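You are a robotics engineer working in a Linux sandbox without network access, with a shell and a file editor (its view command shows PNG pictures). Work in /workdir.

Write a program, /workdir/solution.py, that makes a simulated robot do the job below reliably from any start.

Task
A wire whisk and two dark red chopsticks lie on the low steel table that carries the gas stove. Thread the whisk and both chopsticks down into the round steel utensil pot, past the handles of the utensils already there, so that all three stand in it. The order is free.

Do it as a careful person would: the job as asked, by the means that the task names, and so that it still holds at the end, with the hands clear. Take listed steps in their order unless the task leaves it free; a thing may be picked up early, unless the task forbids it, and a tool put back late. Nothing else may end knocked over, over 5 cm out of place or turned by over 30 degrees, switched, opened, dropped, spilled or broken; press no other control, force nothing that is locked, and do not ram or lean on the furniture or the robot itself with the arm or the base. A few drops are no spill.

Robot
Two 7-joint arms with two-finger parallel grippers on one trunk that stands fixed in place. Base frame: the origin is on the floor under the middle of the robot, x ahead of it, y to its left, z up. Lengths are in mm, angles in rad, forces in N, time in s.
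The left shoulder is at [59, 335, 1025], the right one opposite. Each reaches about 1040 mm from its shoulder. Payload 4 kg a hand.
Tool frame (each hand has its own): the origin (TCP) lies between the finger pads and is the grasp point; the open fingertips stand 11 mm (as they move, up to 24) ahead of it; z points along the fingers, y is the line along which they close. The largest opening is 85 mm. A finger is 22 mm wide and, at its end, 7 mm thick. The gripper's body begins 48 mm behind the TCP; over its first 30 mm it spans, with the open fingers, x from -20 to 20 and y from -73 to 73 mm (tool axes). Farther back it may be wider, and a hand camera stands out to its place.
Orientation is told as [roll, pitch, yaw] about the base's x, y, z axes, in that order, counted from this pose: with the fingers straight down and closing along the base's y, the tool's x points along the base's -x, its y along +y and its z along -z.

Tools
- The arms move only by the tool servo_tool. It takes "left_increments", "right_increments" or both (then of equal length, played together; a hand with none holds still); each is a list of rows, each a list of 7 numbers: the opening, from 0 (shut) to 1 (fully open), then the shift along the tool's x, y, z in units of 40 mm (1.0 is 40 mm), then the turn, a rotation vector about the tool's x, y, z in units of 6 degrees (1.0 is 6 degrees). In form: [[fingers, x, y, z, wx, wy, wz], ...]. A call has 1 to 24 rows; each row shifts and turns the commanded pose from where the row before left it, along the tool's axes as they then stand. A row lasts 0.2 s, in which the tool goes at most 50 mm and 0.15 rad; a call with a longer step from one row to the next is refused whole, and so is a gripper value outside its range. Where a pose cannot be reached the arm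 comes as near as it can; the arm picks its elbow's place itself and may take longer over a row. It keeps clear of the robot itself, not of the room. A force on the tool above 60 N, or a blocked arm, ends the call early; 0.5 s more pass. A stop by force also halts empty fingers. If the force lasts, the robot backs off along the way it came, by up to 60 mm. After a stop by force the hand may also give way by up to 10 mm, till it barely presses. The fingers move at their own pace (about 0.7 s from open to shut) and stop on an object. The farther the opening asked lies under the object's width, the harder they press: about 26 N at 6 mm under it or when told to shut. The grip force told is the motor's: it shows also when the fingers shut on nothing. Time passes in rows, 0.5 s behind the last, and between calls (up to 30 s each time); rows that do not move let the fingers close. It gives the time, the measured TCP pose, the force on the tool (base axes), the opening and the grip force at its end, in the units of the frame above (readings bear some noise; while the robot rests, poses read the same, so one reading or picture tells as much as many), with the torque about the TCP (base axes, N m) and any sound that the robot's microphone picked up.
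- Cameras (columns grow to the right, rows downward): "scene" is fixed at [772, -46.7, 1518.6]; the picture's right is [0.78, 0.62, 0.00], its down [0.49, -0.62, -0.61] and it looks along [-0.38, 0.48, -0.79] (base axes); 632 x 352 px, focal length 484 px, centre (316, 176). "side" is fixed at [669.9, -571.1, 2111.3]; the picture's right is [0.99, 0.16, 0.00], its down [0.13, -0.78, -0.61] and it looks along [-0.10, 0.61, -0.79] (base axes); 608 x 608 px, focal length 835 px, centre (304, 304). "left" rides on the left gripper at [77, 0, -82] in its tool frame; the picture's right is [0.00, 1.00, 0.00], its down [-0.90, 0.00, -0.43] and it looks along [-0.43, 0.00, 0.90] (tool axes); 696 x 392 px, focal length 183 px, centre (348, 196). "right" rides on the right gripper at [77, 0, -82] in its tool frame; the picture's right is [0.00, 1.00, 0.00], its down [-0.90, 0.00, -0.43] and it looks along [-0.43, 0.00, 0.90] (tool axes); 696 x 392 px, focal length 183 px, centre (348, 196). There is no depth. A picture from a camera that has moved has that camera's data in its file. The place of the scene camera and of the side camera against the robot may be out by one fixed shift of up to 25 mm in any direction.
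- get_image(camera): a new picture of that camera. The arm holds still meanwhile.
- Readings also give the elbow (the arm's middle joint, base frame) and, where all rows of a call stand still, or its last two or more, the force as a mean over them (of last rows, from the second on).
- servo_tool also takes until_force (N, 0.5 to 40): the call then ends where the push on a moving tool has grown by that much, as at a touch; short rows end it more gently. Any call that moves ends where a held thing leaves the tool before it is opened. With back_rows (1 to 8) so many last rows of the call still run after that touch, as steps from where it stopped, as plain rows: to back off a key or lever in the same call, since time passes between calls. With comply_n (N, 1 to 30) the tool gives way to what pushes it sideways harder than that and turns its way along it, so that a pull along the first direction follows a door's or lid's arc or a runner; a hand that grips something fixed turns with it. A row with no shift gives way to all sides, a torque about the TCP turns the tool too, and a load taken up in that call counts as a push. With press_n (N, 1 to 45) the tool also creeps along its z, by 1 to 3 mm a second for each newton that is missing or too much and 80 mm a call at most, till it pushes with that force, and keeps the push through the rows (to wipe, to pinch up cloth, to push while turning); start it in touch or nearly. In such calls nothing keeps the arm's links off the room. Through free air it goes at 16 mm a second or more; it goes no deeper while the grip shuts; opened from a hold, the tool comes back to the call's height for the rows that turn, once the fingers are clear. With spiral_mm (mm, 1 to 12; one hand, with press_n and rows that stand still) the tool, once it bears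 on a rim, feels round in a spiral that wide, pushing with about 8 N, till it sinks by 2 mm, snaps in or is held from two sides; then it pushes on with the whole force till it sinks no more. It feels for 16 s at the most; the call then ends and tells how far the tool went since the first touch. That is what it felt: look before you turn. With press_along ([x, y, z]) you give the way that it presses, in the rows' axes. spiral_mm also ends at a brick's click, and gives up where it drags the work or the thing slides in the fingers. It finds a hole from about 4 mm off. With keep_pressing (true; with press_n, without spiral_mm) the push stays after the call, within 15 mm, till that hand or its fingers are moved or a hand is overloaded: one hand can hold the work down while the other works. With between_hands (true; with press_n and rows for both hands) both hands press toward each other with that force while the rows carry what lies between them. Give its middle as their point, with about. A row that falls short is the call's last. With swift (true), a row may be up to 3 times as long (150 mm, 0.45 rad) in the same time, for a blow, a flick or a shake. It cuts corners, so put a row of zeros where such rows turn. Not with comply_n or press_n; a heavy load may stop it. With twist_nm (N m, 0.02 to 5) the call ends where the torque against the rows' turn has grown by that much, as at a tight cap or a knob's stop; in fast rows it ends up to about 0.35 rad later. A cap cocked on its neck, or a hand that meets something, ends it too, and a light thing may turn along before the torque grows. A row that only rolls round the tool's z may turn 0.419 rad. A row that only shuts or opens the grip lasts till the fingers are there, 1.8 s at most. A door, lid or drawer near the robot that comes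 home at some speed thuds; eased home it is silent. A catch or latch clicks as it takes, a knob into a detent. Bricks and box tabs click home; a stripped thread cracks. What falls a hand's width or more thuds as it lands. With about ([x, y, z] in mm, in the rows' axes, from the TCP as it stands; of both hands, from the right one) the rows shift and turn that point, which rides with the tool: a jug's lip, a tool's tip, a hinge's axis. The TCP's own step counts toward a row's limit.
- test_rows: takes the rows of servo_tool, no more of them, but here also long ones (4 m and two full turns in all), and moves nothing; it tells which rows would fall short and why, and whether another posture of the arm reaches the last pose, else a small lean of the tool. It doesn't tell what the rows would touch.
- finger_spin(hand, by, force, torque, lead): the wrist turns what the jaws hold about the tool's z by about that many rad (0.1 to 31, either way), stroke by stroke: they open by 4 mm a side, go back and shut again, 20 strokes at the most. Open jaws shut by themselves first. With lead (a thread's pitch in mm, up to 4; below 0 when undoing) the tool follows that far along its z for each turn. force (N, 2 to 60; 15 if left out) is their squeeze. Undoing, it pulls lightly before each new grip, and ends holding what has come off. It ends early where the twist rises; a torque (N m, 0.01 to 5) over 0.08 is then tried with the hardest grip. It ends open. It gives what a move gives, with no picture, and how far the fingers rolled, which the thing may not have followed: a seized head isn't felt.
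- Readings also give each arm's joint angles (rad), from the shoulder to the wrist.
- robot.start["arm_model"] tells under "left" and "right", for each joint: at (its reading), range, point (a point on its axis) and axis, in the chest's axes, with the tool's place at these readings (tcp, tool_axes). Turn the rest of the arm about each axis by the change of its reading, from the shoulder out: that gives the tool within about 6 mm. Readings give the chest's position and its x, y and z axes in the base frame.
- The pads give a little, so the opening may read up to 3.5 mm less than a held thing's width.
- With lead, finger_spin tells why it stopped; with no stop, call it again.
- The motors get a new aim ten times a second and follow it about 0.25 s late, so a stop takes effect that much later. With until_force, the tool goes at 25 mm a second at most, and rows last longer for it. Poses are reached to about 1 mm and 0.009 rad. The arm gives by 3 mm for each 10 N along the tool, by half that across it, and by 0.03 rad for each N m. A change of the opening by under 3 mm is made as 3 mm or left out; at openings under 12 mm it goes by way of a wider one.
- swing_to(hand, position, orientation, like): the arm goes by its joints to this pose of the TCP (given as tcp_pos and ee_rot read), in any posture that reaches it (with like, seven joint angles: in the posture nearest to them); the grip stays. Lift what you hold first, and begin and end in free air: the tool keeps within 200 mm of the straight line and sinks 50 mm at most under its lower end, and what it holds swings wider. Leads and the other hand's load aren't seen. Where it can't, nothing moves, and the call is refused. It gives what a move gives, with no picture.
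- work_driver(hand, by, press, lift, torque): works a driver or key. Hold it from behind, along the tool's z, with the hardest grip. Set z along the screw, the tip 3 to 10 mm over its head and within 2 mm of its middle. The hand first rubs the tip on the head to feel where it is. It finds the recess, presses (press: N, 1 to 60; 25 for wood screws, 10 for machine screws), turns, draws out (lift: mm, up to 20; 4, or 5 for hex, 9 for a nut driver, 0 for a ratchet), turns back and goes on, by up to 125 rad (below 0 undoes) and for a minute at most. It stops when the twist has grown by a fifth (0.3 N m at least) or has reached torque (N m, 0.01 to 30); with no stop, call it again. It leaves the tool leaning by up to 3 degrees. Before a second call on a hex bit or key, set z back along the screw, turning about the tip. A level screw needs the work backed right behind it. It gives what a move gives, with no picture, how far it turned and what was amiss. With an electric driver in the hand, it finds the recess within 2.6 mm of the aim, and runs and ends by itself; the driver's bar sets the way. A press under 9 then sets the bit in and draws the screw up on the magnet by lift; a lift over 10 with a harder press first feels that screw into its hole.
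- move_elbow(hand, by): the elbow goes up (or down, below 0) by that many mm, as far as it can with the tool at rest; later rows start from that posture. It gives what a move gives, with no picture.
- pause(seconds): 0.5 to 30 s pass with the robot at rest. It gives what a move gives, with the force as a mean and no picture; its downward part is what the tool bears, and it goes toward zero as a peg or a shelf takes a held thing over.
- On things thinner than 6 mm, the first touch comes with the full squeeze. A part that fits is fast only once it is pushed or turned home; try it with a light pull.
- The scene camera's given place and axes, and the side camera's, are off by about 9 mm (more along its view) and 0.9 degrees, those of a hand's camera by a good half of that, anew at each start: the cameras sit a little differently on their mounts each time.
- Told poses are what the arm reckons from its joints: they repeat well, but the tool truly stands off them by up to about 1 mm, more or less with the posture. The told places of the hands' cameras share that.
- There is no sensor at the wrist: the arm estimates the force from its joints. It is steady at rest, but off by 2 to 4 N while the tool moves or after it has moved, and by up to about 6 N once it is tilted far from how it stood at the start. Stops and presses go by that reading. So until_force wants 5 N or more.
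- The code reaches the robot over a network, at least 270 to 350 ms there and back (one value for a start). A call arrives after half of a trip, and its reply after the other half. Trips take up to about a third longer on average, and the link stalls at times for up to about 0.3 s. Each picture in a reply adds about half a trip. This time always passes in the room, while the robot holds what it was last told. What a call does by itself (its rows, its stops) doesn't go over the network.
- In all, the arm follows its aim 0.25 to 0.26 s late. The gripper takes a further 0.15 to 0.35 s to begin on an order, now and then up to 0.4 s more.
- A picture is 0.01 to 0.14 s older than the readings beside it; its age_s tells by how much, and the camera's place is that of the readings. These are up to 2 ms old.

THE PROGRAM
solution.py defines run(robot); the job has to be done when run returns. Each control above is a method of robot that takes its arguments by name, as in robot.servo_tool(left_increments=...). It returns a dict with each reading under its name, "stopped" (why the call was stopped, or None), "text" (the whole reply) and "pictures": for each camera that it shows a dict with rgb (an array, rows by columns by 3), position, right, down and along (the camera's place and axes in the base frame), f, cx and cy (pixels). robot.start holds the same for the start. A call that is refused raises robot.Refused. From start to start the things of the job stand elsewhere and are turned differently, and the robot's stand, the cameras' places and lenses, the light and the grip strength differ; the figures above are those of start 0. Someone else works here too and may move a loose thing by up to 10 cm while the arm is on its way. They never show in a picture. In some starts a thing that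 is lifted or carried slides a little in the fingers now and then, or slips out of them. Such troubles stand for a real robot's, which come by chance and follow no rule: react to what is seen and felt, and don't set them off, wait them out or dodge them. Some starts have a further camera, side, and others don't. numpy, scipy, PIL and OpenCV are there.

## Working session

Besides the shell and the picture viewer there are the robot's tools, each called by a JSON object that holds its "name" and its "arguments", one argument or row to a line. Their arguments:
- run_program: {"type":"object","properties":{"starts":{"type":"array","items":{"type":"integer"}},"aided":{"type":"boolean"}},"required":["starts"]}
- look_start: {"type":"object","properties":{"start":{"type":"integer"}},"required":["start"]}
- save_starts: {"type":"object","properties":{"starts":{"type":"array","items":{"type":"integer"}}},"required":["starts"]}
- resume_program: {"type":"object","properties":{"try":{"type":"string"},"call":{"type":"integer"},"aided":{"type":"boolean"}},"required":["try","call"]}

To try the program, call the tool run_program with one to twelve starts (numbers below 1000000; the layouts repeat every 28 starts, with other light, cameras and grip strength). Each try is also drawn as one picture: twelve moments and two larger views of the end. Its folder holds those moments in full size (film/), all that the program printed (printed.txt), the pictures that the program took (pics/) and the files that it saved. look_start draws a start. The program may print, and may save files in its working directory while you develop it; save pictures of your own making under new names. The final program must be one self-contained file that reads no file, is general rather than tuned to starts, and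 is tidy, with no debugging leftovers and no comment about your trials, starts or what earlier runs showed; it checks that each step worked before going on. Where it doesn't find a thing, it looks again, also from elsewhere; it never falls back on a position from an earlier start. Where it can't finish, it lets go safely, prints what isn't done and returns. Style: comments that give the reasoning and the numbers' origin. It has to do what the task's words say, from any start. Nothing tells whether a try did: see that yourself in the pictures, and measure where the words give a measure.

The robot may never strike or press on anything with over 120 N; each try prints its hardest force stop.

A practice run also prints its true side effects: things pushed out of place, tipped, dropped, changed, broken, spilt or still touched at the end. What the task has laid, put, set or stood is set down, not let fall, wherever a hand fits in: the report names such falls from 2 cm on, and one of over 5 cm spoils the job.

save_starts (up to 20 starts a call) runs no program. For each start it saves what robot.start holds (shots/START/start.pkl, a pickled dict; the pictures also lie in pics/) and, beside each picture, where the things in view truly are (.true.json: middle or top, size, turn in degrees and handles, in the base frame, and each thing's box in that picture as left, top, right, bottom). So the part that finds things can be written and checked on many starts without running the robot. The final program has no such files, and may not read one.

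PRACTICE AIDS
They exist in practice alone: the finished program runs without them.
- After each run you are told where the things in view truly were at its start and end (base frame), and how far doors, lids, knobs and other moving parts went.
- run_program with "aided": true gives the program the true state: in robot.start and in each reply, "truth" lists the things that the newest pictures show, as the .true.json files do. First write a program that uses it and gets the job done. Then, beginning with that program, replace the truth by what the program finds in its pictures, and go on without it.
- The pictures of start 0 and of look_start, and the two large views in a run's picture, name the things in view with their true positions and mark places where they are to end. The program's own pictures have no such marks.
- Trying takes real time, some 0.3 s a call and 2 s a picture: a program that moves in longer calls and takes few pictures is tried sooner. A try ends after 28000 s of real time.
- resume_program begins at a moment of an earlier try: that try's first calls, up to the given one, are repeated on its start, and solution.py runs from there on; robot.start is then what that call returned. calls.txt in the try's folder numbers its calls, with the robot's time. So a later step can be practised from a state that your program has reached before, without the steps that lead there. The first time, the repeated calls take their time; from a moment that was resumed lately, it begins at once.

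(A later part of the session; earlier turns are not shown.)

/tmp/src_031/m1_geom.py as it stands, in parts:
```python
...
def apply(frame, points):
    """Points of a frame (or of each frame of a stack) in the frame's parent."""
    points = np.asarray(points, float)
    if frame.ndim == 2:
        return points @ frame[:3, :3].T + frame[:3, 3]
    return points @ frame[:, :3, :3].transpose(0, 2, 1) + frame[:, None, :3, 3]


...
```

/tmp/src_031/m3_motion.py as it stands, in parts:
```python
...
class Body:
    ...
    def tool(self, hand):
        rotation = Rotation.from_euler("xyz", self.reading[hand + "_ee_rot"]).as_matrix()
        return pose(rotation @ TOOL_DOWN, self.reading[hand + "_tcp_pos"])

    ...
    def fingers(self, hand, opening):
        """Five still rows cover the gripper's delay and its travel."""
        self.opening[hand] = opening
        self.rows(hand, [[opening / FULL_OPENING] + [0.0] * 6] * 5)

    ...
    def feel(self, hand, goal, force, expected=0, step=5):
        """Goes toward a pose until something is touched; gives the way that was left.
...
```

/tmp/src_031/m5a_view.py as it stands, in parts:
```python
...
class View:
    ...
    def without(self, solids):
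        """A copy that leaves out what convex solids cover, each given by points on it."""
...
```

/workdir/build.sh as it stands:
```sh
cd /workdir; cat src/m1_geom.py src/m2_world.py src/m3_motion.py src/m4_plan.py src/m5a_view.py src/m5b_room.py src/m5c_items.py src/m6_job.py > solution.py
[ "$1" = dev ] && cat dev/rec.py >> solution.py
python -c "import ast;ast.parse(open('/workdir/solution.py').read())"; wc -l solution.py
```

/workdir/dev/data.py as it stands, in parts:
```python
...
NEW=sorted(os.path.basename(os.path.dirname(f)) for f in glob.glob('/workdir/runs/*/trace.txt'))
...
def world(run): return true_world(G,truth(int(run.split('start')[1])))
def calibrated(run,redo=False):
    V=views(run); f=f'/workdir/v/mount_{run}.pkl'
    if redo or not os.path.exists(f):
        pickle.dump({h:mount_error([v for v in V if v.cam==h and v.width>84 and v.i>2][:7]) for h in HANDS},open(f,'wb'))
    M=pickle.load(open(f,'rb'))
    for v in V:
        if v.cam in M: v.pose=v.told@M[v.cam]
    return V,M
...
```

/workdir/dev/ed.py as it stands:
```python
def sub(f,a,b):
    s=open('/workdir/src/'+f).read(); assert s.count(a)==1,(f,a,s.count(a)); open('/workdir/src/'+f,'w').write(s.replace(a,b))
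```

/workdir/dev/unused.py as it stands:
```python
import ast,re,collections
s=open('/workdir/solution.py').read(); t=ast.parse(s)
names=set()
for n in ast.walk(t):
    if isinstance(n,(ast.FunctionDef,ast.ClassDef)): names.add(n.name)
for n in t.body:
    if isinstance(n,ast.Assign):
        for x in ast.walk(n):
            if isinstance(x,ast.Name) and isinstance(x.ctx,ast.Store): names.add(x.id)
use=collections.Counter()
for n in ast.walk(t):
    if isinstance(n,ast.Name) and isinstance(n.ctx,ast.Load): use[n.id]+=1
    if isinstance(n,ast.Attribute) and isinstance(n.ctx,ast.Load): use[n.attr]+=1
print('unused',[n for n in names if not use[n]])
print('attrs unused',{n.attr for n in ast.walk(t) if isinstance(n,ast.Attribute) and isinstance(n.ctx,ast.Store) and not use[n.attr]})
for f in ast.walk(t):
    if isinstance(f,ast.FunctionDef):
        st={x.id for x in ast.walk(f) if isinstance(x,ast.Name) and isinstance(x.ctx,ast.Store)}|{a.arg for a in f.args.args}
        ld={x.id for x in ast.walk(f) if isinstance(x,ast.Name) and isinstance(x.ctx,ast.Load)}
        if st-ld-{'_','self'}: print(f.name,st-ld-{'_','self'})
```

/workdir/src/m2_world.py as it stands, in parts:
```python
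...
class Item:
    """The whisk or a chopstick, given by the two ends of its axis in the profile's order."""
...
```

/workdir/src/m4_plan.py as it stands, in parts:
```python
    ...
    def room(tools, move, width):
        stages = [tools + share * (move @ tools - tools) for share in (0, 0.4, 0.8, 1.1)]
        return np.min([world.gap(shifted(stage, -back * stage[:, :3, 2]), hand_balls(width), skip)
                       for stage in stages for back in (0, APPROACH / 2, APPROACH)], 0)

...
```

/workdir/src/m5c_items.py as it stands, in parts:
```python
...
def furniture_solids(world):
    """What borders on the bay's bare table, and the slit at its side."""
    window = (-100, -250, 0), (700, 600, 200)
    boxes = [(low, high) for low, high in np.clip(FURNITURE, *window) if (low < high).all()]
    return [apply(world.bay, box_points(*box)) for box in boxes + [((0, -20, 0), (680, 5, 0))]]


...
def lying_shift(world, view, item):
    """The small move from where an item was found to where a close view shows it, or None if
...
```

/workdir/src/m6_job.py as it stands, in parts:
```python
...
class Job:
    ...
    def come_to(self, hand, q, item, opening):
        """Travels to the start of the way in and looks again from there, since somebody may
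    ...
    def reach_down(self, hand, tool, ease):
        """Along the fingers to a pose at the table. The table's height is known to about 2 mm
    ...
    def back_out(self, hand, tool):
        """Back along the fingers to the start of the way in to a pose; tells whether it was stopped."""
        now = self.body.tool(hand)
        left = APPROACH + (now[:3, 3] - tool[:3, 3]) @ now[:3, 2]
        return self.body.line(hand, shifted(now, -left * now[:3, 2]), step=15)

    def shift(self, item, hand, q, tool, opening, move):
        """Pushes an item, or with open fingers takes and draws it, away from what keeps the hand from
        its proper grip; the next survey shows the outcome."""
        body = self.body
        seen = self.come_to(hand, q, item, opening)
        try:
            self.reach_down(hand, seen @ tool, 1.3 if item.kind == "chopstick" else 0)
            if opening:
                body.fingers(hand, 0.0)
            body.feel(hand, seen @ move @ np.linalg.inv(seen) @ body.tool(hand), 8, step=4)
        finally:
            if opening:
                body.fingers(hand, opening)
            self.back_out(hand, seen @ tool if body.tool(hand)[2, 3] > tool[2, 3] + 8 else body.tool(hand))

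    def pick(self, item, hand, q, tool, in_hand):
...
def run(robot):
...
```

View /tmp/a.png

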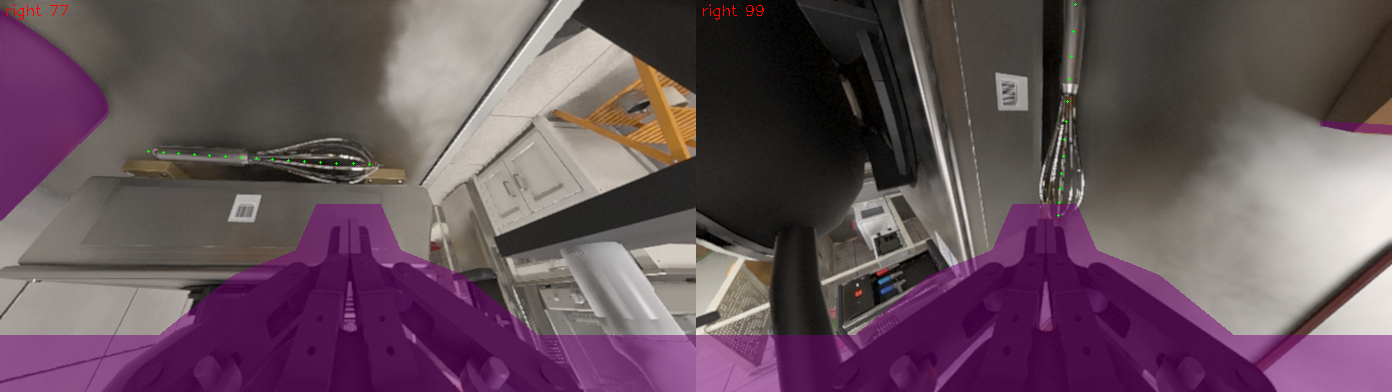

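```bash
cd /workdir/dev && cat > wc.py <<'E'
from data import *
import re
from multiprocessing import Pool
def one(run):
    W=world(run); V,M=calibrated(run); T=open('/workdir/runs/%s/trace.txt'%run).read().split('\n'); out=[]
    for a,b in zip(T,T[1:]):
        m=re.match(r'#\d+ (pick|shift) wh(\[\[.*?\]\])',a)
        if m and 'lying_shift' in b:
            e=np.array(eval(m.group(2)),float); it=Item('whisk',apply(W.bay,[*e[0],9]),apply(W.bay,[*e[1],30]))
            v=[v for v in V if v.i==int(b.split()[0][1:])][0]
            f=lambda r:None if r is None else (np.cross(it.along,apply(r,it.ends)-it.ends)[:,2]).round().astype(int).tolist()
            vb=v.without(furniture_solids(W))
            out.append('%s %s %s | plain %s | blanked %s'%(run[:3]+run[9:],m.group(1),m.group(2),[f(lying_shift(W,v,it)) for _ in range(2)],[f(lying_shift(W,vb,it)) for _ in range(2)]))
    return out
if __name__=='__main__':
    with Pool(2) as p:
        for r in p.imap(one,[r for r in NEW if r[:3] in('034','035','030')]):
            for x in r: print(x,flush=True)
E
OMP_NUM_THREADS=1 timeout 550 python3 wc.py
```

```text
0302012 pick [[328, 365], [51, 285]] | plain [[7, -4], [7, -4]] | blanked [[6, -4], [6, -4]]
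0302013 pick [[342, 283], [53, 299]] | plain [None, None] | blanked [None, None]
0302013 pick [[291, 302], [3, 317]] | plain [[-5, 3], [-6, 3]] | blanked [[-6, 3], [-6, 3]]
0302014 pick [[24, 210], [280, 344]] | plain [None, None] | blanked [None, None]
0302014 pick [[30, 192], [315, 238]] | plain [[-3, 10], [-3, 10]] | blanked [[-3, 10], [-3, 10]]
0302015 pick [[35, 225], [323, 232]] | plain [[2, -2], [2, -2]] | blanked [[2, -2], [2, -2]]
0302016 pick [[18, 390], [196, 163]] | plain [[-4, 9], [-4, 9]] | blanked [[-4, 9], [-4, 9]]
0302017 pick [[294, 246], [5, 230]] | plain [[1, 4], [1, 4]] | blanked [[1, 4], [1, 4]]
0302018 pick [[34, 224], [323, 233]] | plain [[-2, 0], [2, -7]] | blanked [[2, -7], [2, -7]]
0302019 pick [[44, 308], [333, 292]] | plain [[0, -4], [0, -4]] | blanked [[0, -4], [0, -4]]
0302020 pick [[276, 319], [-4, 250]] | plain [[4, 0], [-4, 2]] | blanked [[4, 0], [4, 0]]
0302021 pick [[35, 229], [324, 234]] | plain [[-7, 4], [-7, 4]] | blanked [[-7, 4], [-7, 4]]
0302022 pick [[33, 231], [322, 230]] | plain [[-7, 4], [-7, 4]] | blanked [[-7, 4], [-7, 4]]
0302023 pick [[29, 347], [188, 106]] | plain [[-4, -2], [-4, 0]] | blanked [[-4, -2], [-4, -2]]
0342026 shift [[384, 350], [96, 330]] | plain [[-7, -10], [-7, -9]] | blanked [[-6, -10], [-6, -10]]
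0342026 pick [[368, 329], [80, 309]] | plain [[7, -1], [7, -1]] | blanked [[7, -1], [7, -1]]
0352026 shift [[385, 358], [97, 343]] | plain [[-18, 14], [-14, 15]] | blanked [None, [11, 15]]
0352026 shift [[394, 357], [105, 346]] | plain [[-5, -14], [-5, -14]] | blanked [[5, 9], [5, 9]]
0352026 shift [[390, 334], [102, 314]] | plain [[1, -4], [1, -4]] | blanked [[1, -4], [1, -4]]
0352026 pick [[362, 307], [74, 283]] | plain [[5, -4], [5, -5]] | blanked [[5, -4], [5, -4]]
```

```bash
cd /workdir && grep -h -A1 -E "^#[0-9]+ shift ch" runs/01[5-9]*/trace.txt runs/02*/trace.txt runs/03*/trace.txt | grep lying_shift | cut -d' ' -f3- | tr '\n' ' '; python3 - <<'E'
import sys; sys.path.insert(0,'dev')
from ed import sub
sub('m6_job.py','''        its proper grip; the next survey shows the outcome."""
        body = self.body
        seen = self.come_to(hand, q, item, opening)
        try:
            self.reach_down(hand, seen @ tool, 1.3 if item.kind == "chopstick" else 0)
            if opening:
                body.fingers(hand, 0.0)
            body.feel(hand, seen @ move @ np.linalg.inv(seen) @ body.tool(hand), 8, step=4)
        finally:
            if opening:
                body.fingers(hand, opening)
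            self.back_out(hand, seen @ tool if body.tool(hand)[2, 3] > tool[2, 3] + 8 else body.tool(hand))
''','''        its proper grip; the next survey shows the outcome. Beside a wall one close view may be 15 mm off,
        so it only checks that the item is still there, and the hand keeps to its planned room."""
        body = self.body
        self.come_to(hand, q, item, opening)
        try:
            self.reach_down(hand, tool, 1.3 if item.kind == "chopstick" else 0)
            if opening:
                body.fingers(hand, 0.0)
            body.feel(hand, move @ body.tool(hand), 8, step=4)
        finally:
            if opening:
                body.fingers(hand, opening)
            self.back_out(hand, tool if body.tool(hand)[2, 3] > tool[2, 3] + 8 else body.tool(hand))
''')
E
sh build.sh dev
```

```text
[0.1, -0.2] [-1.9, -1.3] [-0.8, 0.5] [-2.0, -0.4] [-0.1, -0.8] [0.8, -0.4] [-1.9, -1.0] [-1.1, -1.0] [-0.9, 0.3] [2.6, -0.8] [0.9, 1.0] [-2.0, -1.9] [-1.1, -0.8] [-0.6, 1.3] [-1.1, -0.8] [-3.4, -3.0] [-2.1, -1.6] [-0.8, -0.6] [-0.6, -1.5] [0.3, 0.2] [2.4, 0.5] [-0.3, 1.4] [-1.2, 0.2] [-0.1, -0.5] [-0.6, 0.9] [-0.3, 1.7] 1631 solution.py
```

{"name": "resume_program", "arguments": {
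  "try": "031_start2026",
  "call": 118,
  "aided": true
}}

```text
start 2026: the program ran to its end; ended at 1117 s after 332 calls; force stops 0; side effects: none; picture: runs/036_start2026/film.png
truly, at the start (base frame, mm): whisk middle [674.0, 62.0, 707.0], turned -160.0 degrees; utensil pot top [935.0, 15.0, 684.0], turned 0.0 degrees; red lacquer chopstick middle [701.0, -221.0, 683.0], turned -9.0 degrees; red lacquer chopstick middle [630.0, -120.0, 683.0], turned 0.0 degrees; near burner knob middle [532.0, 295.0, 789.0], turned to 0.0 degrees (shut 0.0, open 160.0); black wok middle [712.0, 236.0, 912.0], turned -132.0 degrees; glass wok lid middle [765.0, 295.0, 984.0], turned 0.0 degrees; slotted wooden block middle [845.0, -115.0, 750.0], turned 0.0 degrees
truly, at the end (base frame, mm): whisk middle [935.0, 56.0, 813.0], turned 34.0 degrees; utensil pot top [935.0, 15.0, 684.0], turned 0.0 degrees; red lacquer chopstick middle [901.0, 33.0, 783.0], turned -94.0 degrees; red lacquer chopstick middle [909.0, 30.0, 780.0], turned -94.0 degrees; far burner knob middle [532.0, 630.0, 789.0], turned to 0.0 degrees (shut 0.0, open 160.0)
truly, parts that move: near burner knob turns from 0 (shut) to 160 (open) degrees: 0 at the start, 0 to 0 on the way, 0 at the end; far burner knob turns from 0 (shut) to 160 (open) degrees: 0 at the start, 0 to 0 on the way, 0 at the end; steel worktop first drawer slides from 0 (shut) to 464 (open) mm: 0 at the start, 0 to 0 on the way, 0 at the end; steel worktop first left door turns from 0 (shut) to 92 (open) degrees: 0 at the start, 0 to 0 on the way, 0 at the end
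```

```bash
cd /workdir; cut -c1-150 runs/036_start2026/trace.txt | grep -E "shift|pick|Looking|All three|Not set|Trace"; sh build.sh && python3 -c "import ast;ast.parse(open('solution.py').read())"; python3 dev/unused.py; awk 'length>120' solution.py | wc -l; grep -c -E "class Rec|truth|pickle" solution.py; diff final_031.py solution.py
```

```text
#69 shift wh[[393, 358], [105, 343]] right open0 wh[[396, 303], [108, 287]]
#78 lying_shift [-16.0, 13.6]
#96 shift wh[[394, 357], [106, 328]] right open0 wh[[398, 316], [110, 287]]
#103 lying_shift [-2.2, -12.8]
#120 shift wh[[396, 352], [108, 331]] right open0 wh[[399, 311], [111, 290]]
#127 lying_shift [-3.6, -10.7]
#144 shift wh[[394, 360], [108, 323]] right open0 wh[[400, 319], [113, 283]]
#151 lying_shift [-0.8, -13.8]
#169 pick wh[[398, 355], [113, 306]] right
#174 lying_shift [7.8, -2.2]
#215 pick ch[[20, 132], [240, 131]] right
#220 lying_shift [0.2, 0.2]
#257 shift ch[[310, 12], [93, 47]] right open0 ch[[317, 52], [100, 88]]
#260 lying_shift [0.9, 0.8]
#279 pick ch[[310, 13], [103, 86]] right
#284 lying_shift [0.6, -0.9]
All three stand in the pot.
1569 solution.py
unused ['_', '__init__']
attrs unused set()
0
0
231a232
> WIDEST = 237        # where along the whisk its wires bulge most
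669c670
< def pushing_tools(world, item, s, ahead):
---
> def pushing_tools(world, item, s, ahead, on_top):
671c672,673
<     costs. Leaning the way it pushes, the hand gets in beside a wall."""
---
>     costs. Leaning the way it pushes, the hand gets in beside a wall. Where the whisk leaves no room
>     even for that, the fingertips' edge dips in between its top wires and takes them along."""
678,681c680,687
<         # The leaning finger overhangs its lowest corner up to the item's height.
<         off = item.radius(s) + PUSH_GAP + (item.at(s)[2] - world.table) * np.tan(np.radians(lean))
<         place = item.at(s) - ahead * (off + ((tips - lowest) @ ahead).max())
<         place[2] = world.table + 2
---
>         if on_top:
>             # The top wires are 17 mm apart, which lets a square edge in by about 8 mm.
>             place = item.at(s) + Z * (item.radius(s) - 8)
>         else:
>             # The leaning finger overhangs its lowest corner up to the item's height.
>             off = item.radius(s) + PUSH_GAP + (item.at(s)[2] - world.table) * np.tan(np.radians(lean))
>             place = item.at(s) - ahead * (off + ((tips - lowest) @ ahead).max())
>             place[2] = world.table + 2
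683c689
<         costs.append(abs(lean - 15) / 20 + abs(pitch) / 25 + 1.5 * (spin % 90 > 0))
---
>         costs.append(abs(lean - 15) / 20 + abs(pitch) / 25 + 1.5 * (spin % 90 > 0) + 3 * on_top)
691c697
<         options = [(130, 10), (160, 10), (180, 10), (30, 237), (60, 237)]
---
>         options = [(130, 10), (160, 10), (180, 10), (WIDEST, 10), (30, WIDEST), (60, WIDEST)]
696c702
<         tools, costs = pushing_tools(world, item, s, ahead)
---
>         tools, costs = pushing_tools(world, item, s, ahead, on_top=s == WIDEST)
1091c1097
<     def find(kind, cell, yaws):
---
>     def find(kind, views, cell, yaws):
1097c1103
<         frame, score = find("chopstick", 3, np.arange(0, 180, 1.5))
---
>         frame, score = find("chopstick", views, 3, np.arange(0, 180, 1.5))
1104,1106c1110,1115
<     views = [view.without(furniture_solids(world)) for view in views]
<     frame, score = find("whisk", 4, np.arange(0, 360, 4))
<     return items + [MODELS["whisk"].moved(frame)] * int(score >= LEAST_SCORE["whisk"])
---
>     frame, score = find("whisk", [view.without(furniture_solids(world)) for view in views], 4, np.arange(0, 360, 4))
>     if score >= LEAST_SCORE["whisk"]:
>         # Beside a blanked wall the search has only part of the whisk, and may be 10 mm off to the side.
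>         frame, _ = LYING["whisk"].fit(views, frame, (3, 5, 0, 0, 0, 2))
>         items.append(MODELS["whisk"].moved(frame))
>     return items
1365c1374,1375
<         its proper grip; the next survey shows the outcome."""
---
>         its proper grip; the next survey shows the outcome. Beside a wall one close view may be 15 mm off,
>         so it only checks that the item is still there, and the hand keeps to its planned room."""
1367c1377
<         seen = self.come_to(hand, q, item, opening)
---
>         self.come_to(hand, q, item, opening)
1369c1379
<             self.reach_down(hand, seen @ tool, 1.3 if item.kind == "chopstick" else 0)
---
>             self.reach_down(hand, tool, 1.3 if item.kind == "chopstick" else 0)
1372c1382
<             body.feel(hand, seen @ move @ np.linalg.inv(seen) @ body.tool(hand), 8, step=4)
---
>             body.feel(hand, move @ body.tool(hand), 8, step=4)
1376c1386
<             self.back_out(hand, seen @ tool if body.tool(hand)[2, 3] > tool[2, 3] + 8 else body.tool(hand))
---
>             self.back_out(hand, tool if body.tool(hand)[2, 3] > tool[2, 3] + 8 else body.tool(hand))
1536a1547,1549
>             idle = 0 if step else idle + 1
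>             if idle == 2 or not self.missing():
>                 break
1538,1540d1550
<                 idle += 1
<                 if idle == 2 or not self.missing():
<                     break
```

{"name": "run_program", "arguments": {
  "starts": [2036,2037,2038,2039,2040,2041,2042,2043,2044,2045,2046,2047]
}}

```text
start 2036: the program ran to its end; ended at 638 s after 246 calls; force stops 0; side effects: none; picture: runs/037_start2036/film.png
truly, at the start (base frame, mm): whisk middle [738.0, 104.0, 707.0], turned 175.0 degrees; utensil pot top [985.0, 65.0, 684.0], turned 0.0 degrees; red lacquer chopstick middle [680.0, -150.0, 683.0], turned 0.0 degrees; red lacquer chopstick middle [684.0, -51.0, 683.0], turned -33.0 degrees; near burner knob middle [582.0, 345.0, 789.0], turned to 0.0 degrees (shut 0.0, open 160.0); black wok middle [762.0, 286.0, 912.0], turned -132.0 degrees; glass wok lid middle [815.0, 345.0, 984.0], turned 0.0 degrees
truly, at the end (base frame, mm): whisk middle [986.0, 94.0, 818.0], turned 38.0 degrees; utensil pot top [985.0, 65.0, 684.0], turned 0.0 degrees; red lacquer chopstick middle [969.0, 69.0, 788.0], turned 35.0 degrees; red lacquer chopstick middle [967.0, 75.0, 789.0], turned -145.0 degrees
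truly, parts that move: near burner knob turns from 0 (shut) to 160 (open) degrees: 0 at the start, 0 to 0 on the way, 0 at the end; steel worktop first drawer slides from 0 (shut) to 464 (open) mm: 0 at the start, 0 to 0 on the way, 0 at the end; steel worktop first left door turns from 0 (shut) to 92 (open) degrees: 0 at the start, 0 to 0 on the way, 0 at the end
All three stand in the pot.

start 2037: the program ran to its end; ended at 625 s after 258 calls; force stops 0; side effects: none; picture: runs/037_start2037/film.png
truly, at the start (base frame, mm): whisk middle [675.0, 3.0, 707.0], turned -7.0 degrees; utensil pot top [935.0, -35.0, 684.0], turned 0.0 degrees; red lacquer chopstick middle [632.0, -274.0, 683.0], turned -171.0 degrees; red lacquer chopstick middle [642.0, -126.0, 683.0], turned 38.0 degrees; near burner knob middle [532.0, 245.0, 789.0], turned to 0.0 degrees (shut 0.0, open 160.0); black wok middle [712.0, 186.0, 912.0], turned -132.0 degrees; glass wok lid middle [765.0, 245.0, 984.0], turned 0.0 degrees; far burner knob middle [532.0, 580.0, 789.0], turned to 0.0 degrees (shut 0.0, open 160.0)
truly, at the end (base frame, mm): whisk middle [938.0, -1.0, 819.0], turned 21.0 degrees; utensil pot top [935.0, -35.0, 684.0], turned 0.0 degrees; red lacquer chopstick middle [906.0, -14.0, 783.0], turned -103.0 degrees; red lacquer chopstick middle [910.0, -4.0, 784.0], turned -120.0 degrees; far burner knob middle [532.0, 580.0, 789.0], turned to 0.0 degrees (shut 0.0, open 160.0)
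truly, parts that move: near burner knob turns from 0 (shut) to 160 (open) degrees: 0 at the start, 0 to 0 on the way, 0 at the end; far burner knob turns from 0 (shut) to 160 (open) degrees: 0 at the start, 0 to 0 on the way, 0 at the end; steel worktop first drawer slides from 0 (shut) to 464 (open) mm: 0 at the start, 0 to 0 on the way, 0 at the end; salt lid turns from 0 (shut) to 110 (open) degrees: -0 at the start, -0 to -0 on the way, -0 at the end; sugar lid turns from 0 (shut) to 110 (open) degrees: -0 at the start, -0 to -0 on the way, -0 at the end
All three stand in the pot.

start 2038: the program ran to its end; ended at 740 s after 299 calls; force stops 0; side effects: none; picture: runs/037_start2038/film.png
truly, at the start (base frame, mm): whisk middle [703.0, -11.0, 707.0], turned 29.0 degrees; red lacquer chopstick middle [661.0, -262.0, 683.0], turned -18.0 degrees; red lacquer chopstick middle [630.0, -170.0, 683.0], turned 0.0 degrees; near burner knob middle [532.0, 245.0, 789.0], turned to 0.0 degrees (shut 0.0, open 160.0); black wok middle [712.0, 186.0, 912.0], turned -132.0 degrees; glass wok lid middle [765.0, 245.0, 984.0], turned 0.0 degrees; steel skimmer middle [916.0, -80.0, 811.0], turned 64.0 degrees; steel ladle middle [932.0, -82.0, 820.0], turned 60.0 degrees
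truly, at the end (base frame, mm): whisk middle [935.0, -2.0, 819.0], turned 27.0 degrees; red lacquer chopstick middle [908.0, -20.0, 780.0], turned -94.0 degrees; red lacquer chopstick middle [911.0, -10.0, 782.0], turned -113.0 degrees; far burner knob middle [532.0, 580.0, 789.0], turned to 0.0 degrees (shut 0.0, open 160.0)
truly, parts that move: near burner knob turns from 0 (shut) to 160 (open) degrees: 0 at the start, 0 to 0 on the way, 0 at the end; far burner knob turns from 0 (shut) to 160 (open) degrees: 0 at the start, 0 to 0 on the way, 0 at the end; steel worktop first drawer slides from 0 (shut) to 464 (open) mm: 0 at the start, 0 to 0 on the way, 0 at the end
Looking again: a swing ended early: stopped (right hand): the held thing left the tool; the commanded pose is now the measured one.
Looking again: the chopstick did not come up with the hand.
All three stand in the pot.

start 2039: the program ran to its end; ended at 650 s after 269 calls; force stops 0; side effects: none; picture: runs/037_start2039/film.png
truly, at the start (base frame, mm): whisk middle [688.0, -2.0, 707.0], turned -179.0 degrees; utensil pot top [935.0, 15.0, 684.0], turned 0.0 degrees; red lacquer chopstick middle [690.0, -224.0, 683.0], turned 178.0 degrees; red lacquer chopstick middle [630.0, -120.0, 683.0], turned 0.0 degrees; black wok middle [712.0, 236.0, 912.0], turned -132.0 degrees; near burner knob middle [532.0, 295.0, 789.0], turned to 0.0 degrees (shut 0.0, open 160.0); glass wok lid middle [765.0, 295.0, 984.0], turned 0.0 degrees; slotted wooden block middle [845.0, -115.0, 750.0], turned 0.0 degrees
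truly, at the end (base frame, mm): whisk middle [943.0, 46.0, 813.0], turned 45.0 degrees; red lacquer chopstick middle [907.0, 32.0, 787.0], turned 65.0 degrees; red lacquer chopstick middle [916.0, 26.0, 783.0], turned -109.0 degrees; far burner knob middle [532.0, 630.0, 789.0], turned to 0.0 degrees (shut 0.0, open 160.0)
truly, parts that move: near burner knob turns from 0 (shut) to 160 (open) degrees: 0 at the start, 0 to 0 on the way, 0 at the end; far burner knob turns from 0 (shut) to 160 (open) degrees: 0 at the start, 0 to 0 on the way, 0 at the end; steel worktop first drawer slides from 0 (shut) to 464 (open) mm: 0 at the start, 0 to 0 on the way, 0 at the end
Looking again: a swing ended early: stopped (right hand): the held thing left the tool; the commanded pose is now the measured one.
All three stand in the pot.

start 2040: the program ran to its end; ended at 591 s after 242 calls; force stops 0; side effects: none; picture: runs/037_start2040/film.png
truly, at the start (base frame, mm): whisk middle [692.0, 276.0, 707.0], turned -166.0 degrees; red lacquer chopstick middle [772.0, -10.0, 683.0], turned 168.0 degrees; red lacquer chopstick middle [630.0, 80.0, 683.0], turned 0.0 degrees; near burner knob middle [532.0, 495.0, 789.0], turned to 0.0 degrees (shut 0.0, open 160.0); black wok middle [712.0, 436.0, 912.0], turned -132.0 degrees; glass wok lid middle [765.0, 495.0, 984.0], turned 0.0 degrees
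truly, at the end (base frame, mm): whisk middle [935.0, 243.0, 818.0], turned 40.0 degrees; red lacquer chopstick middle [898.0, 237.0, 786.0], turned 78.0 degrees; red lacquer chopstick middle [917.0, 229.0, 788.0], turned -122.0 degrees; near burner knob middle [532.0, 495.0, 789.0], turned to 0.0 degrees (shut 0.0, open 160.0)
truly, parts that move: near burner knob turns from 0 (shut) to 160 (open) degrees: 0 at the start, 0 to 0 on the way, 0 at the end; steel worktop first drawer slides from 0 (shut) to 464 (open) mm: 0 at the start, 0 to 0 on the way, 0 at the end
Looking again: the chopstick did not come up with the hand.
All three stand in the pot.

start 2041: the program ran to its end; ended at 628 s after 253 calls; force stops 0; side effects: none; picture: runs/037_start2041/film.png
truly, at the start (base frame, mm): whisk middle [695.0, 89.0, 707.0], turned 177.0 degrees; red lacquer chopstick middle [630.0, -150.0, 683.0], turned 0.0 degrees; red lacquer chopstick middle [630.0, -70.0, 683.0], turned 0.0 degrees; near burner knob middle [532.0, 345.0, 789.0], turned to 0.0 degrees (shut 0.0, open 160.0); black wok middle [712.0, 286.0, 912.0], turned -132.0 degrees; glass wok lid middle [765.0, 345.0, 984.0], turned 0.0 degrees
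truly, at the end (base frame, mm): whisk middle [937.0, 94.0, 818.0], turned 37.0 degrees; red lacquer chopstick middle [916.0, 81.0, 788.0], turned 58.0 degrees; red lacquer chopstick middle [899.0, 90.0, 787.0], turned -106.0 degrees
truly, parts that move: near burner knob turns from 0 (shut) to 160 (open) degrees: 0 at the start, 0 to 0 on the way, 0 at the end; steel worktop first drawer slides from 0 (shut) to 464 (open) mm: 0 at the start, 0 to 0 on the way, 0 at the end
All three stand in the pot.

start 2042: the program ran to its end; ended at 701 s after 285 calls; force stops 0; side effects: none; picture: runs/037_start2042/film.png
truly, at the start (base frame, mm): whisk middle [652.0, 29.0, 707.0], turned 25.0 degrees; red lacquer chopstick middle [717.0, -222.0, 683.0], turned -177.0 degrees; red lacquer chopstick middle [630.0, -120.0, 683.0], turned 0.0 degrees; near burner knob middle [532.0, 295.0, 789.0], turned to 0.0 degrees (shut 0.0, open 160.0); black wok middle [712.0, 236.0, 912.0], turned -132.0 degrees; glass wok lid middle [765.0, 295.0, 984.0], turned 0.0 degrees; slotted wooden block middle [845.0, -115.0, 750.0], turned 0.0 degrees; steel skimmer middle [916.0, -30.0, 811.0], turned 64.0 degrees
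truly, at the end (base frame, mm): whisk middle [947.0, 55.0, 815.0], turned 9.0 degrees; red lacquer chopstick middle [917.0, 36.0, 782.0], turned 62.0 degrees; red lacquer chopstick middle [912.0, 45.0, 783.0], turned -120.0 degrees; far burner knob middle [532.0, 630.0, 789.0], turned to 0.0 degrees (shut 0.0, open 160.0)
truly, parts that move: near burner knob turns from 0 (shut) to 160 (open) degrees: 0 at the start, 0 to 0 on the way, 0 at the end; far burner knob turns from 0 (shut) to 160 (open) degrees: 0 at the start, 0 to 0 on the way, 0 at the end; steel worktop first drawer slides from 0 (shut) to 464 (open) mm: 0 at the start, 0 to 0 on the way, 0 at the end; steel worktop first left door turns from 0 (shut) to 92 (open) degrees: 0 at the start, 0 to 0 on the way, 0 at the end
Looking again: the whisk is no longer where it was.
All three stand in the pot.

start 2043: the program ran to its end; ended at 580 s after 238 calls; force stops 0; side effects: none; picture: runs/037_start2043/film.png
truly, at the start (base frame, mm): whisk middle [680.0, -20.0, 707.0], turned 0.0 degrees; red lacquer chopstick middle [748.0, -204.0, 683.0], turned 14.0 degrees; red lacquer chopstick middle [630.0, -120.0, 683.0], turned 0.0 degrees; near burner knob middle [532.0, 295.0, 789.0], turned to 0.0 degrees (shut 0.0, open 160.0); black wok middle [712.0, 236.0, 912.0], turned -132.0 degrees; glass wok lid middle [765.0, 295.0, 984.0], turned 0.0 degrees; slotted wooden block middle [845.0, -115.0, 750.0], turned 0.0 degrees
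truly, at the end (base frame, mm): whisk middle [943.0, 44.0, 819.0], turned 21.0 degrees; red lacquer chopstick middle [917.0, 38.0, 782.0], turned -122.0 degrees; red lacquer chopstick middle [913.0, 46.0, 783.0], turned -121.0 degrees; far burner knob middle [532.0, 630.0, 789.0], turned to 0.0 degrees (shut 0.0, open 160.0)
truly, parts that move: near burner knob turns from 0 (shut) to 160 (open) degrees: 0 at the start, 0 to 0 on the way, 0 at the end; far burner knob turns from 0 (shut) to 160 (open) degrees: 0 at the start, 0 to 0 on the way, 0 at the end; steel worktop first drawer slides from 0 (shut) to 464 (open) mm: 0 at the start, 0 to 0 on the way, 0 at the end
All three stand in the pot.

start 2044: the program ran to its end; ended at 629 s after 255 calls; force stops 0; side effects: none; picture: runs/037_start2044/film.png
truly, at the start (base frame, mm): whisk middle [450.0, 417.0, 707.0], turned -6.0 degrees; utensil pot top [686.0, 636.0, 684.0], turned 45.0 degrees; red lacquer chopstick middle [622.0, 269.0, 683.0], turned 45.0 degrees; red lacquer chopstick middle [566.0, 325.0, 683.0], turned 45.0 degrees; black wok middle [372.0, 635.0, 912.0], turned -87.0 degrees; near burner knob middle [203.0, 549.0, 789.0], turned to 0.0 degrees (shut 0.0, open 160.0); glass wok lid middle [368.0, 714.0, 984.0], turned 45.0 degrees; steel skimmer middle [704.0, 591.0, 811.0], turned 109.0 degrees; steel ladle middle [717.0, 601.0, 820.0], turned 105.0 degrees; steel wok turner middle [728.0, 619.0, 826.0], turned 104.0 degrees; slotted wooden block middle [714.0, 481.0, 750.0], turned 45.0 degrees; steel utensil pot middle [686.0, 636.0, 755.0], turned 45.0 degrees
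truly, at the end (base frame, mm): whisk middle [662.0, 657.0, 819.0], turned 77.0 degrees; red lacquer chopstick middle [645.0, 630.0, 785.0], turned -61.0 degrees; red lacquer chopstick middle [661.0, 632.0, 779.0], turned -47.0 degrees; glass wok lid middle [368.0, 714.0, 984.0], turned 45.0 degrees; black wok middle [372.0, 635.0, 912.0], turned -87.0 degrees; near burner knob middle [203.0, 549.0, 789.0], turned to 0.0 degrees (shut 0.0, open 160.0); steel ladle middle [717.0, 601.0, 820.0], turned 104.0 degrees; steel skimmer middle [705.0, 592.0, 811.0], turned 110.0 degrees; steel wok turner middle [728.0, 618.0, 826.0], turned 104.0 degrees
truly, parts that move: near burner knob turns from 0 (shut) to 160 (open) degrees: 0 at the start, 0 to 0 on the way, 0 at the end; steel worktop first drawer slides from 0 (shut) to 464 (open) mm: 0 at the start, 0 to 0 on the way, 0 at the end; steel worktop first left door turns from 0 (shut) to 92 (open) degrees: 0 at the start, 0 to 0 on the way, 0 at the end
All three stand in the pot.

start 2045: the program ran to its end; ended at 723 s after 301 calls; force stops 0; side effects: none; picture: runs/037_start2045/film.png
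truly, at the start (base frame, mm): whisk middle [646.0, -15.0, 707.0], turned -177.0 degrees; utensil pot top [935.0, 15.0, 684.0], turned 0.0 degrees; red lacquer chopstick middle [706.0, -199.0, 683.0], turned 0.0 degrees; red lacquer chopstick middle [630.0, -120.0, 683.0], turned 0.0 degrees; near burner knob middle [532.0, 295.0, 789.0], turned to 0.0 degrees (shut 0.0, open 160.0); black wok middle [712.0, 236.0, 912.0], turned -132.0 degrees; glass wok lid middle [765.0, 295.0, 984.0], turned 0.0 degrees
truly, at the end (base frame, mm): whisk middle [934.0, 48.0, 819.0], turned 29.0 degrees; utensil pot top [935.0, 15.0, 684.0], turned 0.0 degrees; red lacquer chopstick middle [904.0, 40.0, 784.0], turned -109.0 degrees; red lacquer chopstick middle [913.0, 34.0, 780.0], turned -103.0 degrees; far burner knob middle [532.0, 630.0, 789.0], turned to 0.0 degrees (shut 0.0, open 160.0)
truly, parts that move: near burner knob turns from 0 (shut) to 160 (open) degrees: 0 at the start, 0 to 0 on the way, 0 at the end; far burner knob turns from 0 (shut) to 160 (open) degrees: 0 at the start, 0 to 0 on the way, 0 at the end; steel worktop first drawer slides from 0 (shut) to 464 (open) mm: 0 at the start, 0 to 0 on the way, 0 at the end; steel worktop first left door turns from 0 (shut) to 92 (open) degrees: 0 at the start, 0 to 0 on the way, 0 at the end
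Looking again: a swing ended early: stopped (right hand): the held thing left the tool; the commanded pose is now the measured one.
All three stand in the pot.

start 2046: the program ran to its end; ended at 613 s after 256 calls; force stops 0; side effects: none; picture: runs/037_start2046/film.png
truly, at the start (base frame, mm): whisk middle [680.0, -70.0, 707.0], turned 0.0 degrees; red lacquer chopstick middle [685.0, -252.0, 683.0], turned 167.0 degrees; red lacquer chopstick middle [630.0, -170.0, 683.0], turned 0.0 degrees; near burner knob middle [532.0, 245.0, 789.0], turned to 0.0 degrees (shut 0.0, open 160.0); black wok middle [712.0, 186.0, 912.0], turned -132.0 degrees; glass wok lid middle [765.0, 245.0, 984.0], turned 0.0 degrees; slotted wooden block middle [845.0, -165.0, 750.0], turned 0.0 degrees
truly, at the end (base frame, mm): whisk middle [935.0, -2.0, 819.0], turned 27.0 degrees; red lacquer chopstick middle [909.0, -10.0, 783.0], turned 69.0 degrees; red lacquer chopstick middle [899.0, -9.0, 788.0], turned -107.0 degrees; far burner knob middle [532.0, 580.0, 789.0], turned to 0.0 degrees (shut 0.0, open 160.0)
truly, parts that move: near burner knob turns from 0 (shut) to 160 (open) degrees: 0 at the start, 0 to 0 on the way, 0 at the end; far burner knob turns from 0 (shut) to 160 (open) degrees: 0 at the start, 0 to 0 on the way, 0 at the end; steel worktop first drawer slides from 0 (shut) to 464 (open) mm: 0 at the start, 0 to 0 on the way, 0 at the end; steel worktop first left door turns from 0 (shut) to 92 (open) degrees: 0 at the start, 0 to 0 on the way, 0 at the end
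Looking again: the chopstick did not come up with the hand.
All three stand in the pot.

start 2047: the program ran to its end; ended at 610 s after 246 calls; force stops 0; side effects: none; picture: runs/037_start2047/film.png
truly, at the start (base frame, mm): whisk middle [740.0, 51.0, 707.0], turned -5.0 degrees; red lacquer chopstick middle [759.0, -211.0, 683.0], turned 7.0 degrees; red lacquer chopstick middle [680.0, -120.0, 683.0], turned 0.0 degrees; near burner knob middle [582.0, 295.0, 789.0], turned to 0.0 degrees (shut 0.0, open 160.0); black wok middle [762.0, 236.0, 912.0], turned -132.0 degrees; glass wok lid middle [815.0, 295.0, 984.0], turned 0.0 degrees
truly, at the end (base frame, mm): whisk middle [985.0, 48.0, 819.0], turned 26.0 degrees; red lacquer chopstick middle [962.0, 38.0, 781.0], turned -107.0 degrees; red lacquer chopstick middle [955.0, 43.0, 785.0], turned -113.0 degrees
truly, parts that move: near burner knob turns from 0 (shut) to 160 (open) degrees: 0 at the start, 0 to 0 on the way, 0 at the end; far burner knob turns from 0 (shut) to 160 (open) degrees: 0 at the start, 0 to 0 on the way, 0 at the end; steel worktop first drawer slides from 0 (shut) to 464 (open) mm: 0 at the start, 0 to 0 on the way, 0 at the end
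All three stand in the pot.
```

```bash
cd /workdir && cmp solution.py runs/037_start2047/solution.py && echo same && cp solution.py final_037.py && python3 -c "
import cv2,numpy as np
ims=[]
for n in range(2036,2048):
    im=cv2.imread('runs/037_start%d/film.png'%n)[400:600,960:1280]
    ims.append(cv2.putText(cv2.resize(im,None,fx=1.6,fy=1.6,interpolation=cv2.INTER_CUBIC),str(n),(80,35),0,0.7,(0,255,0),2))
cv2.imwrite('/tmp/ends.png',np.vstack([np.hstack(ims[i:i+3]) for i in range(0,12,3)]))
"; grep -l -E "swing ended|did not come up" runs/037_*/printed.txt
```

```text
same
runs/037_start2038/printed.txt
runs/037_start2039/printed.txt
runs/037_start2040/printed.txt
runs/037_start2045/printed.txt
runs/037_start2046/printed.txt
```

View /tmp/ends.png

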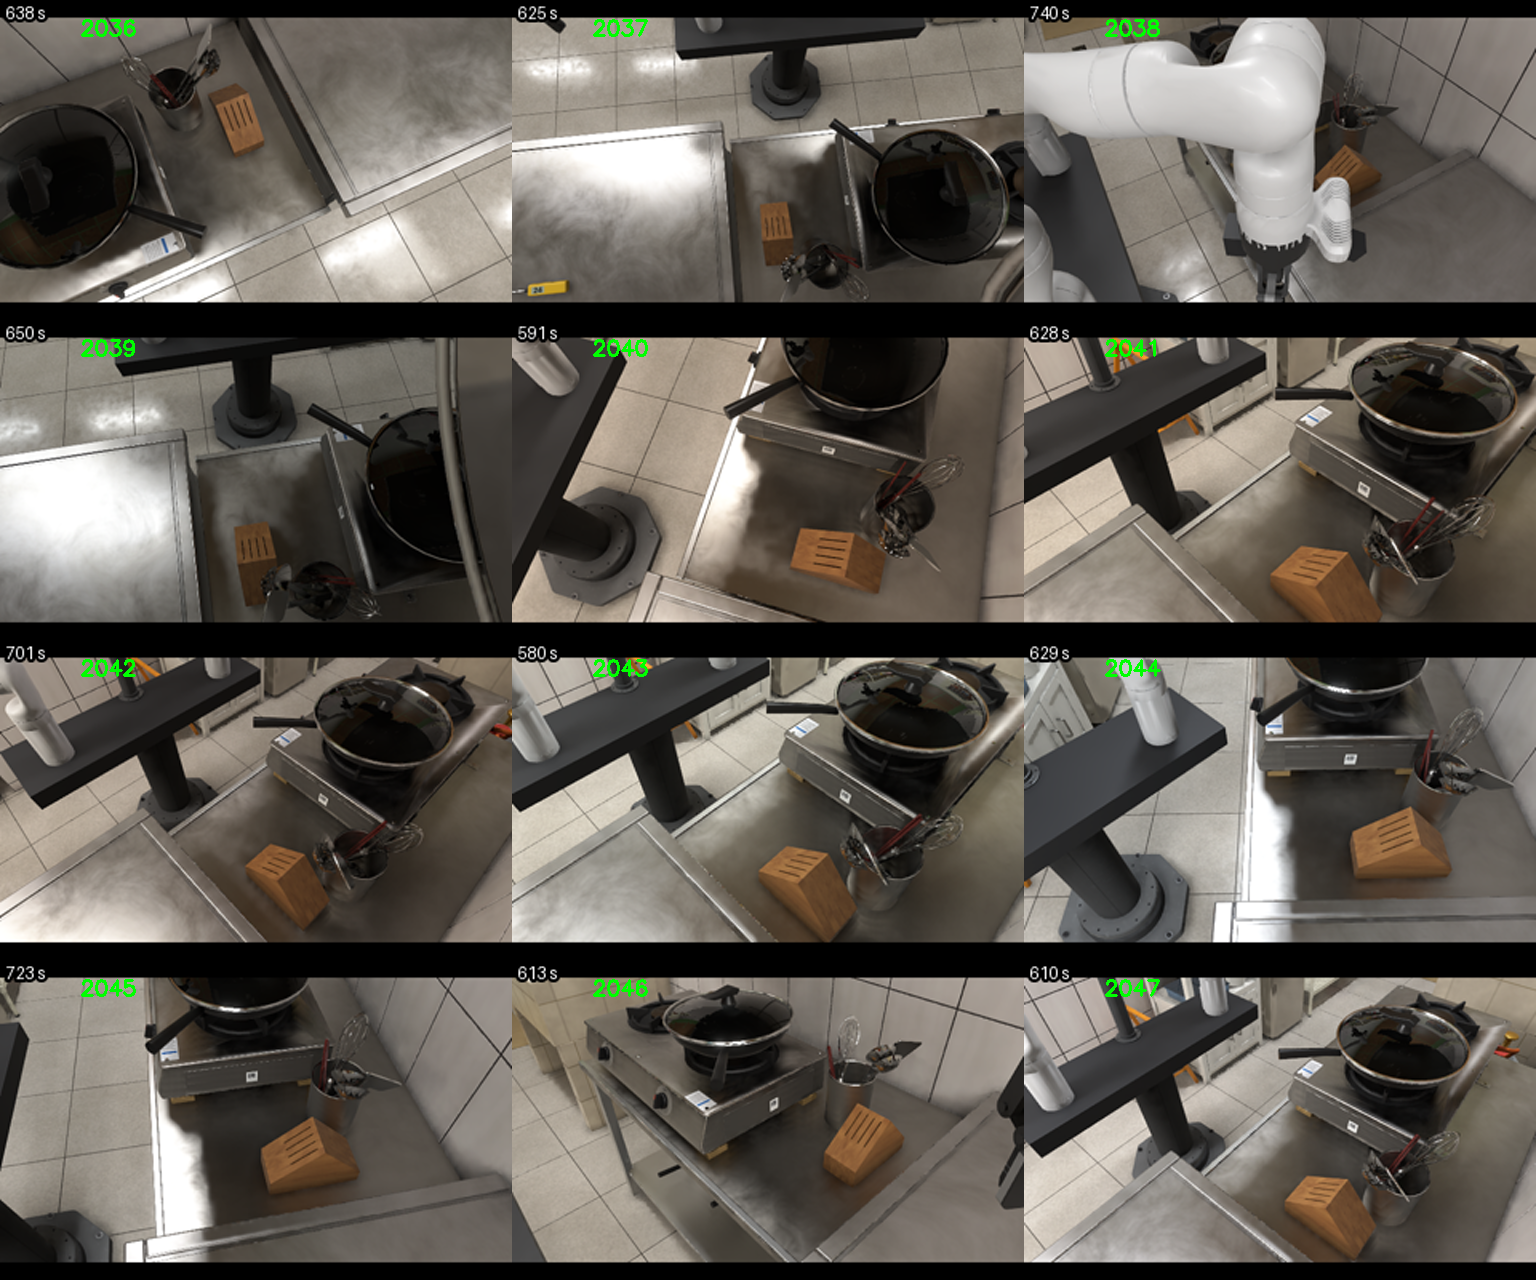

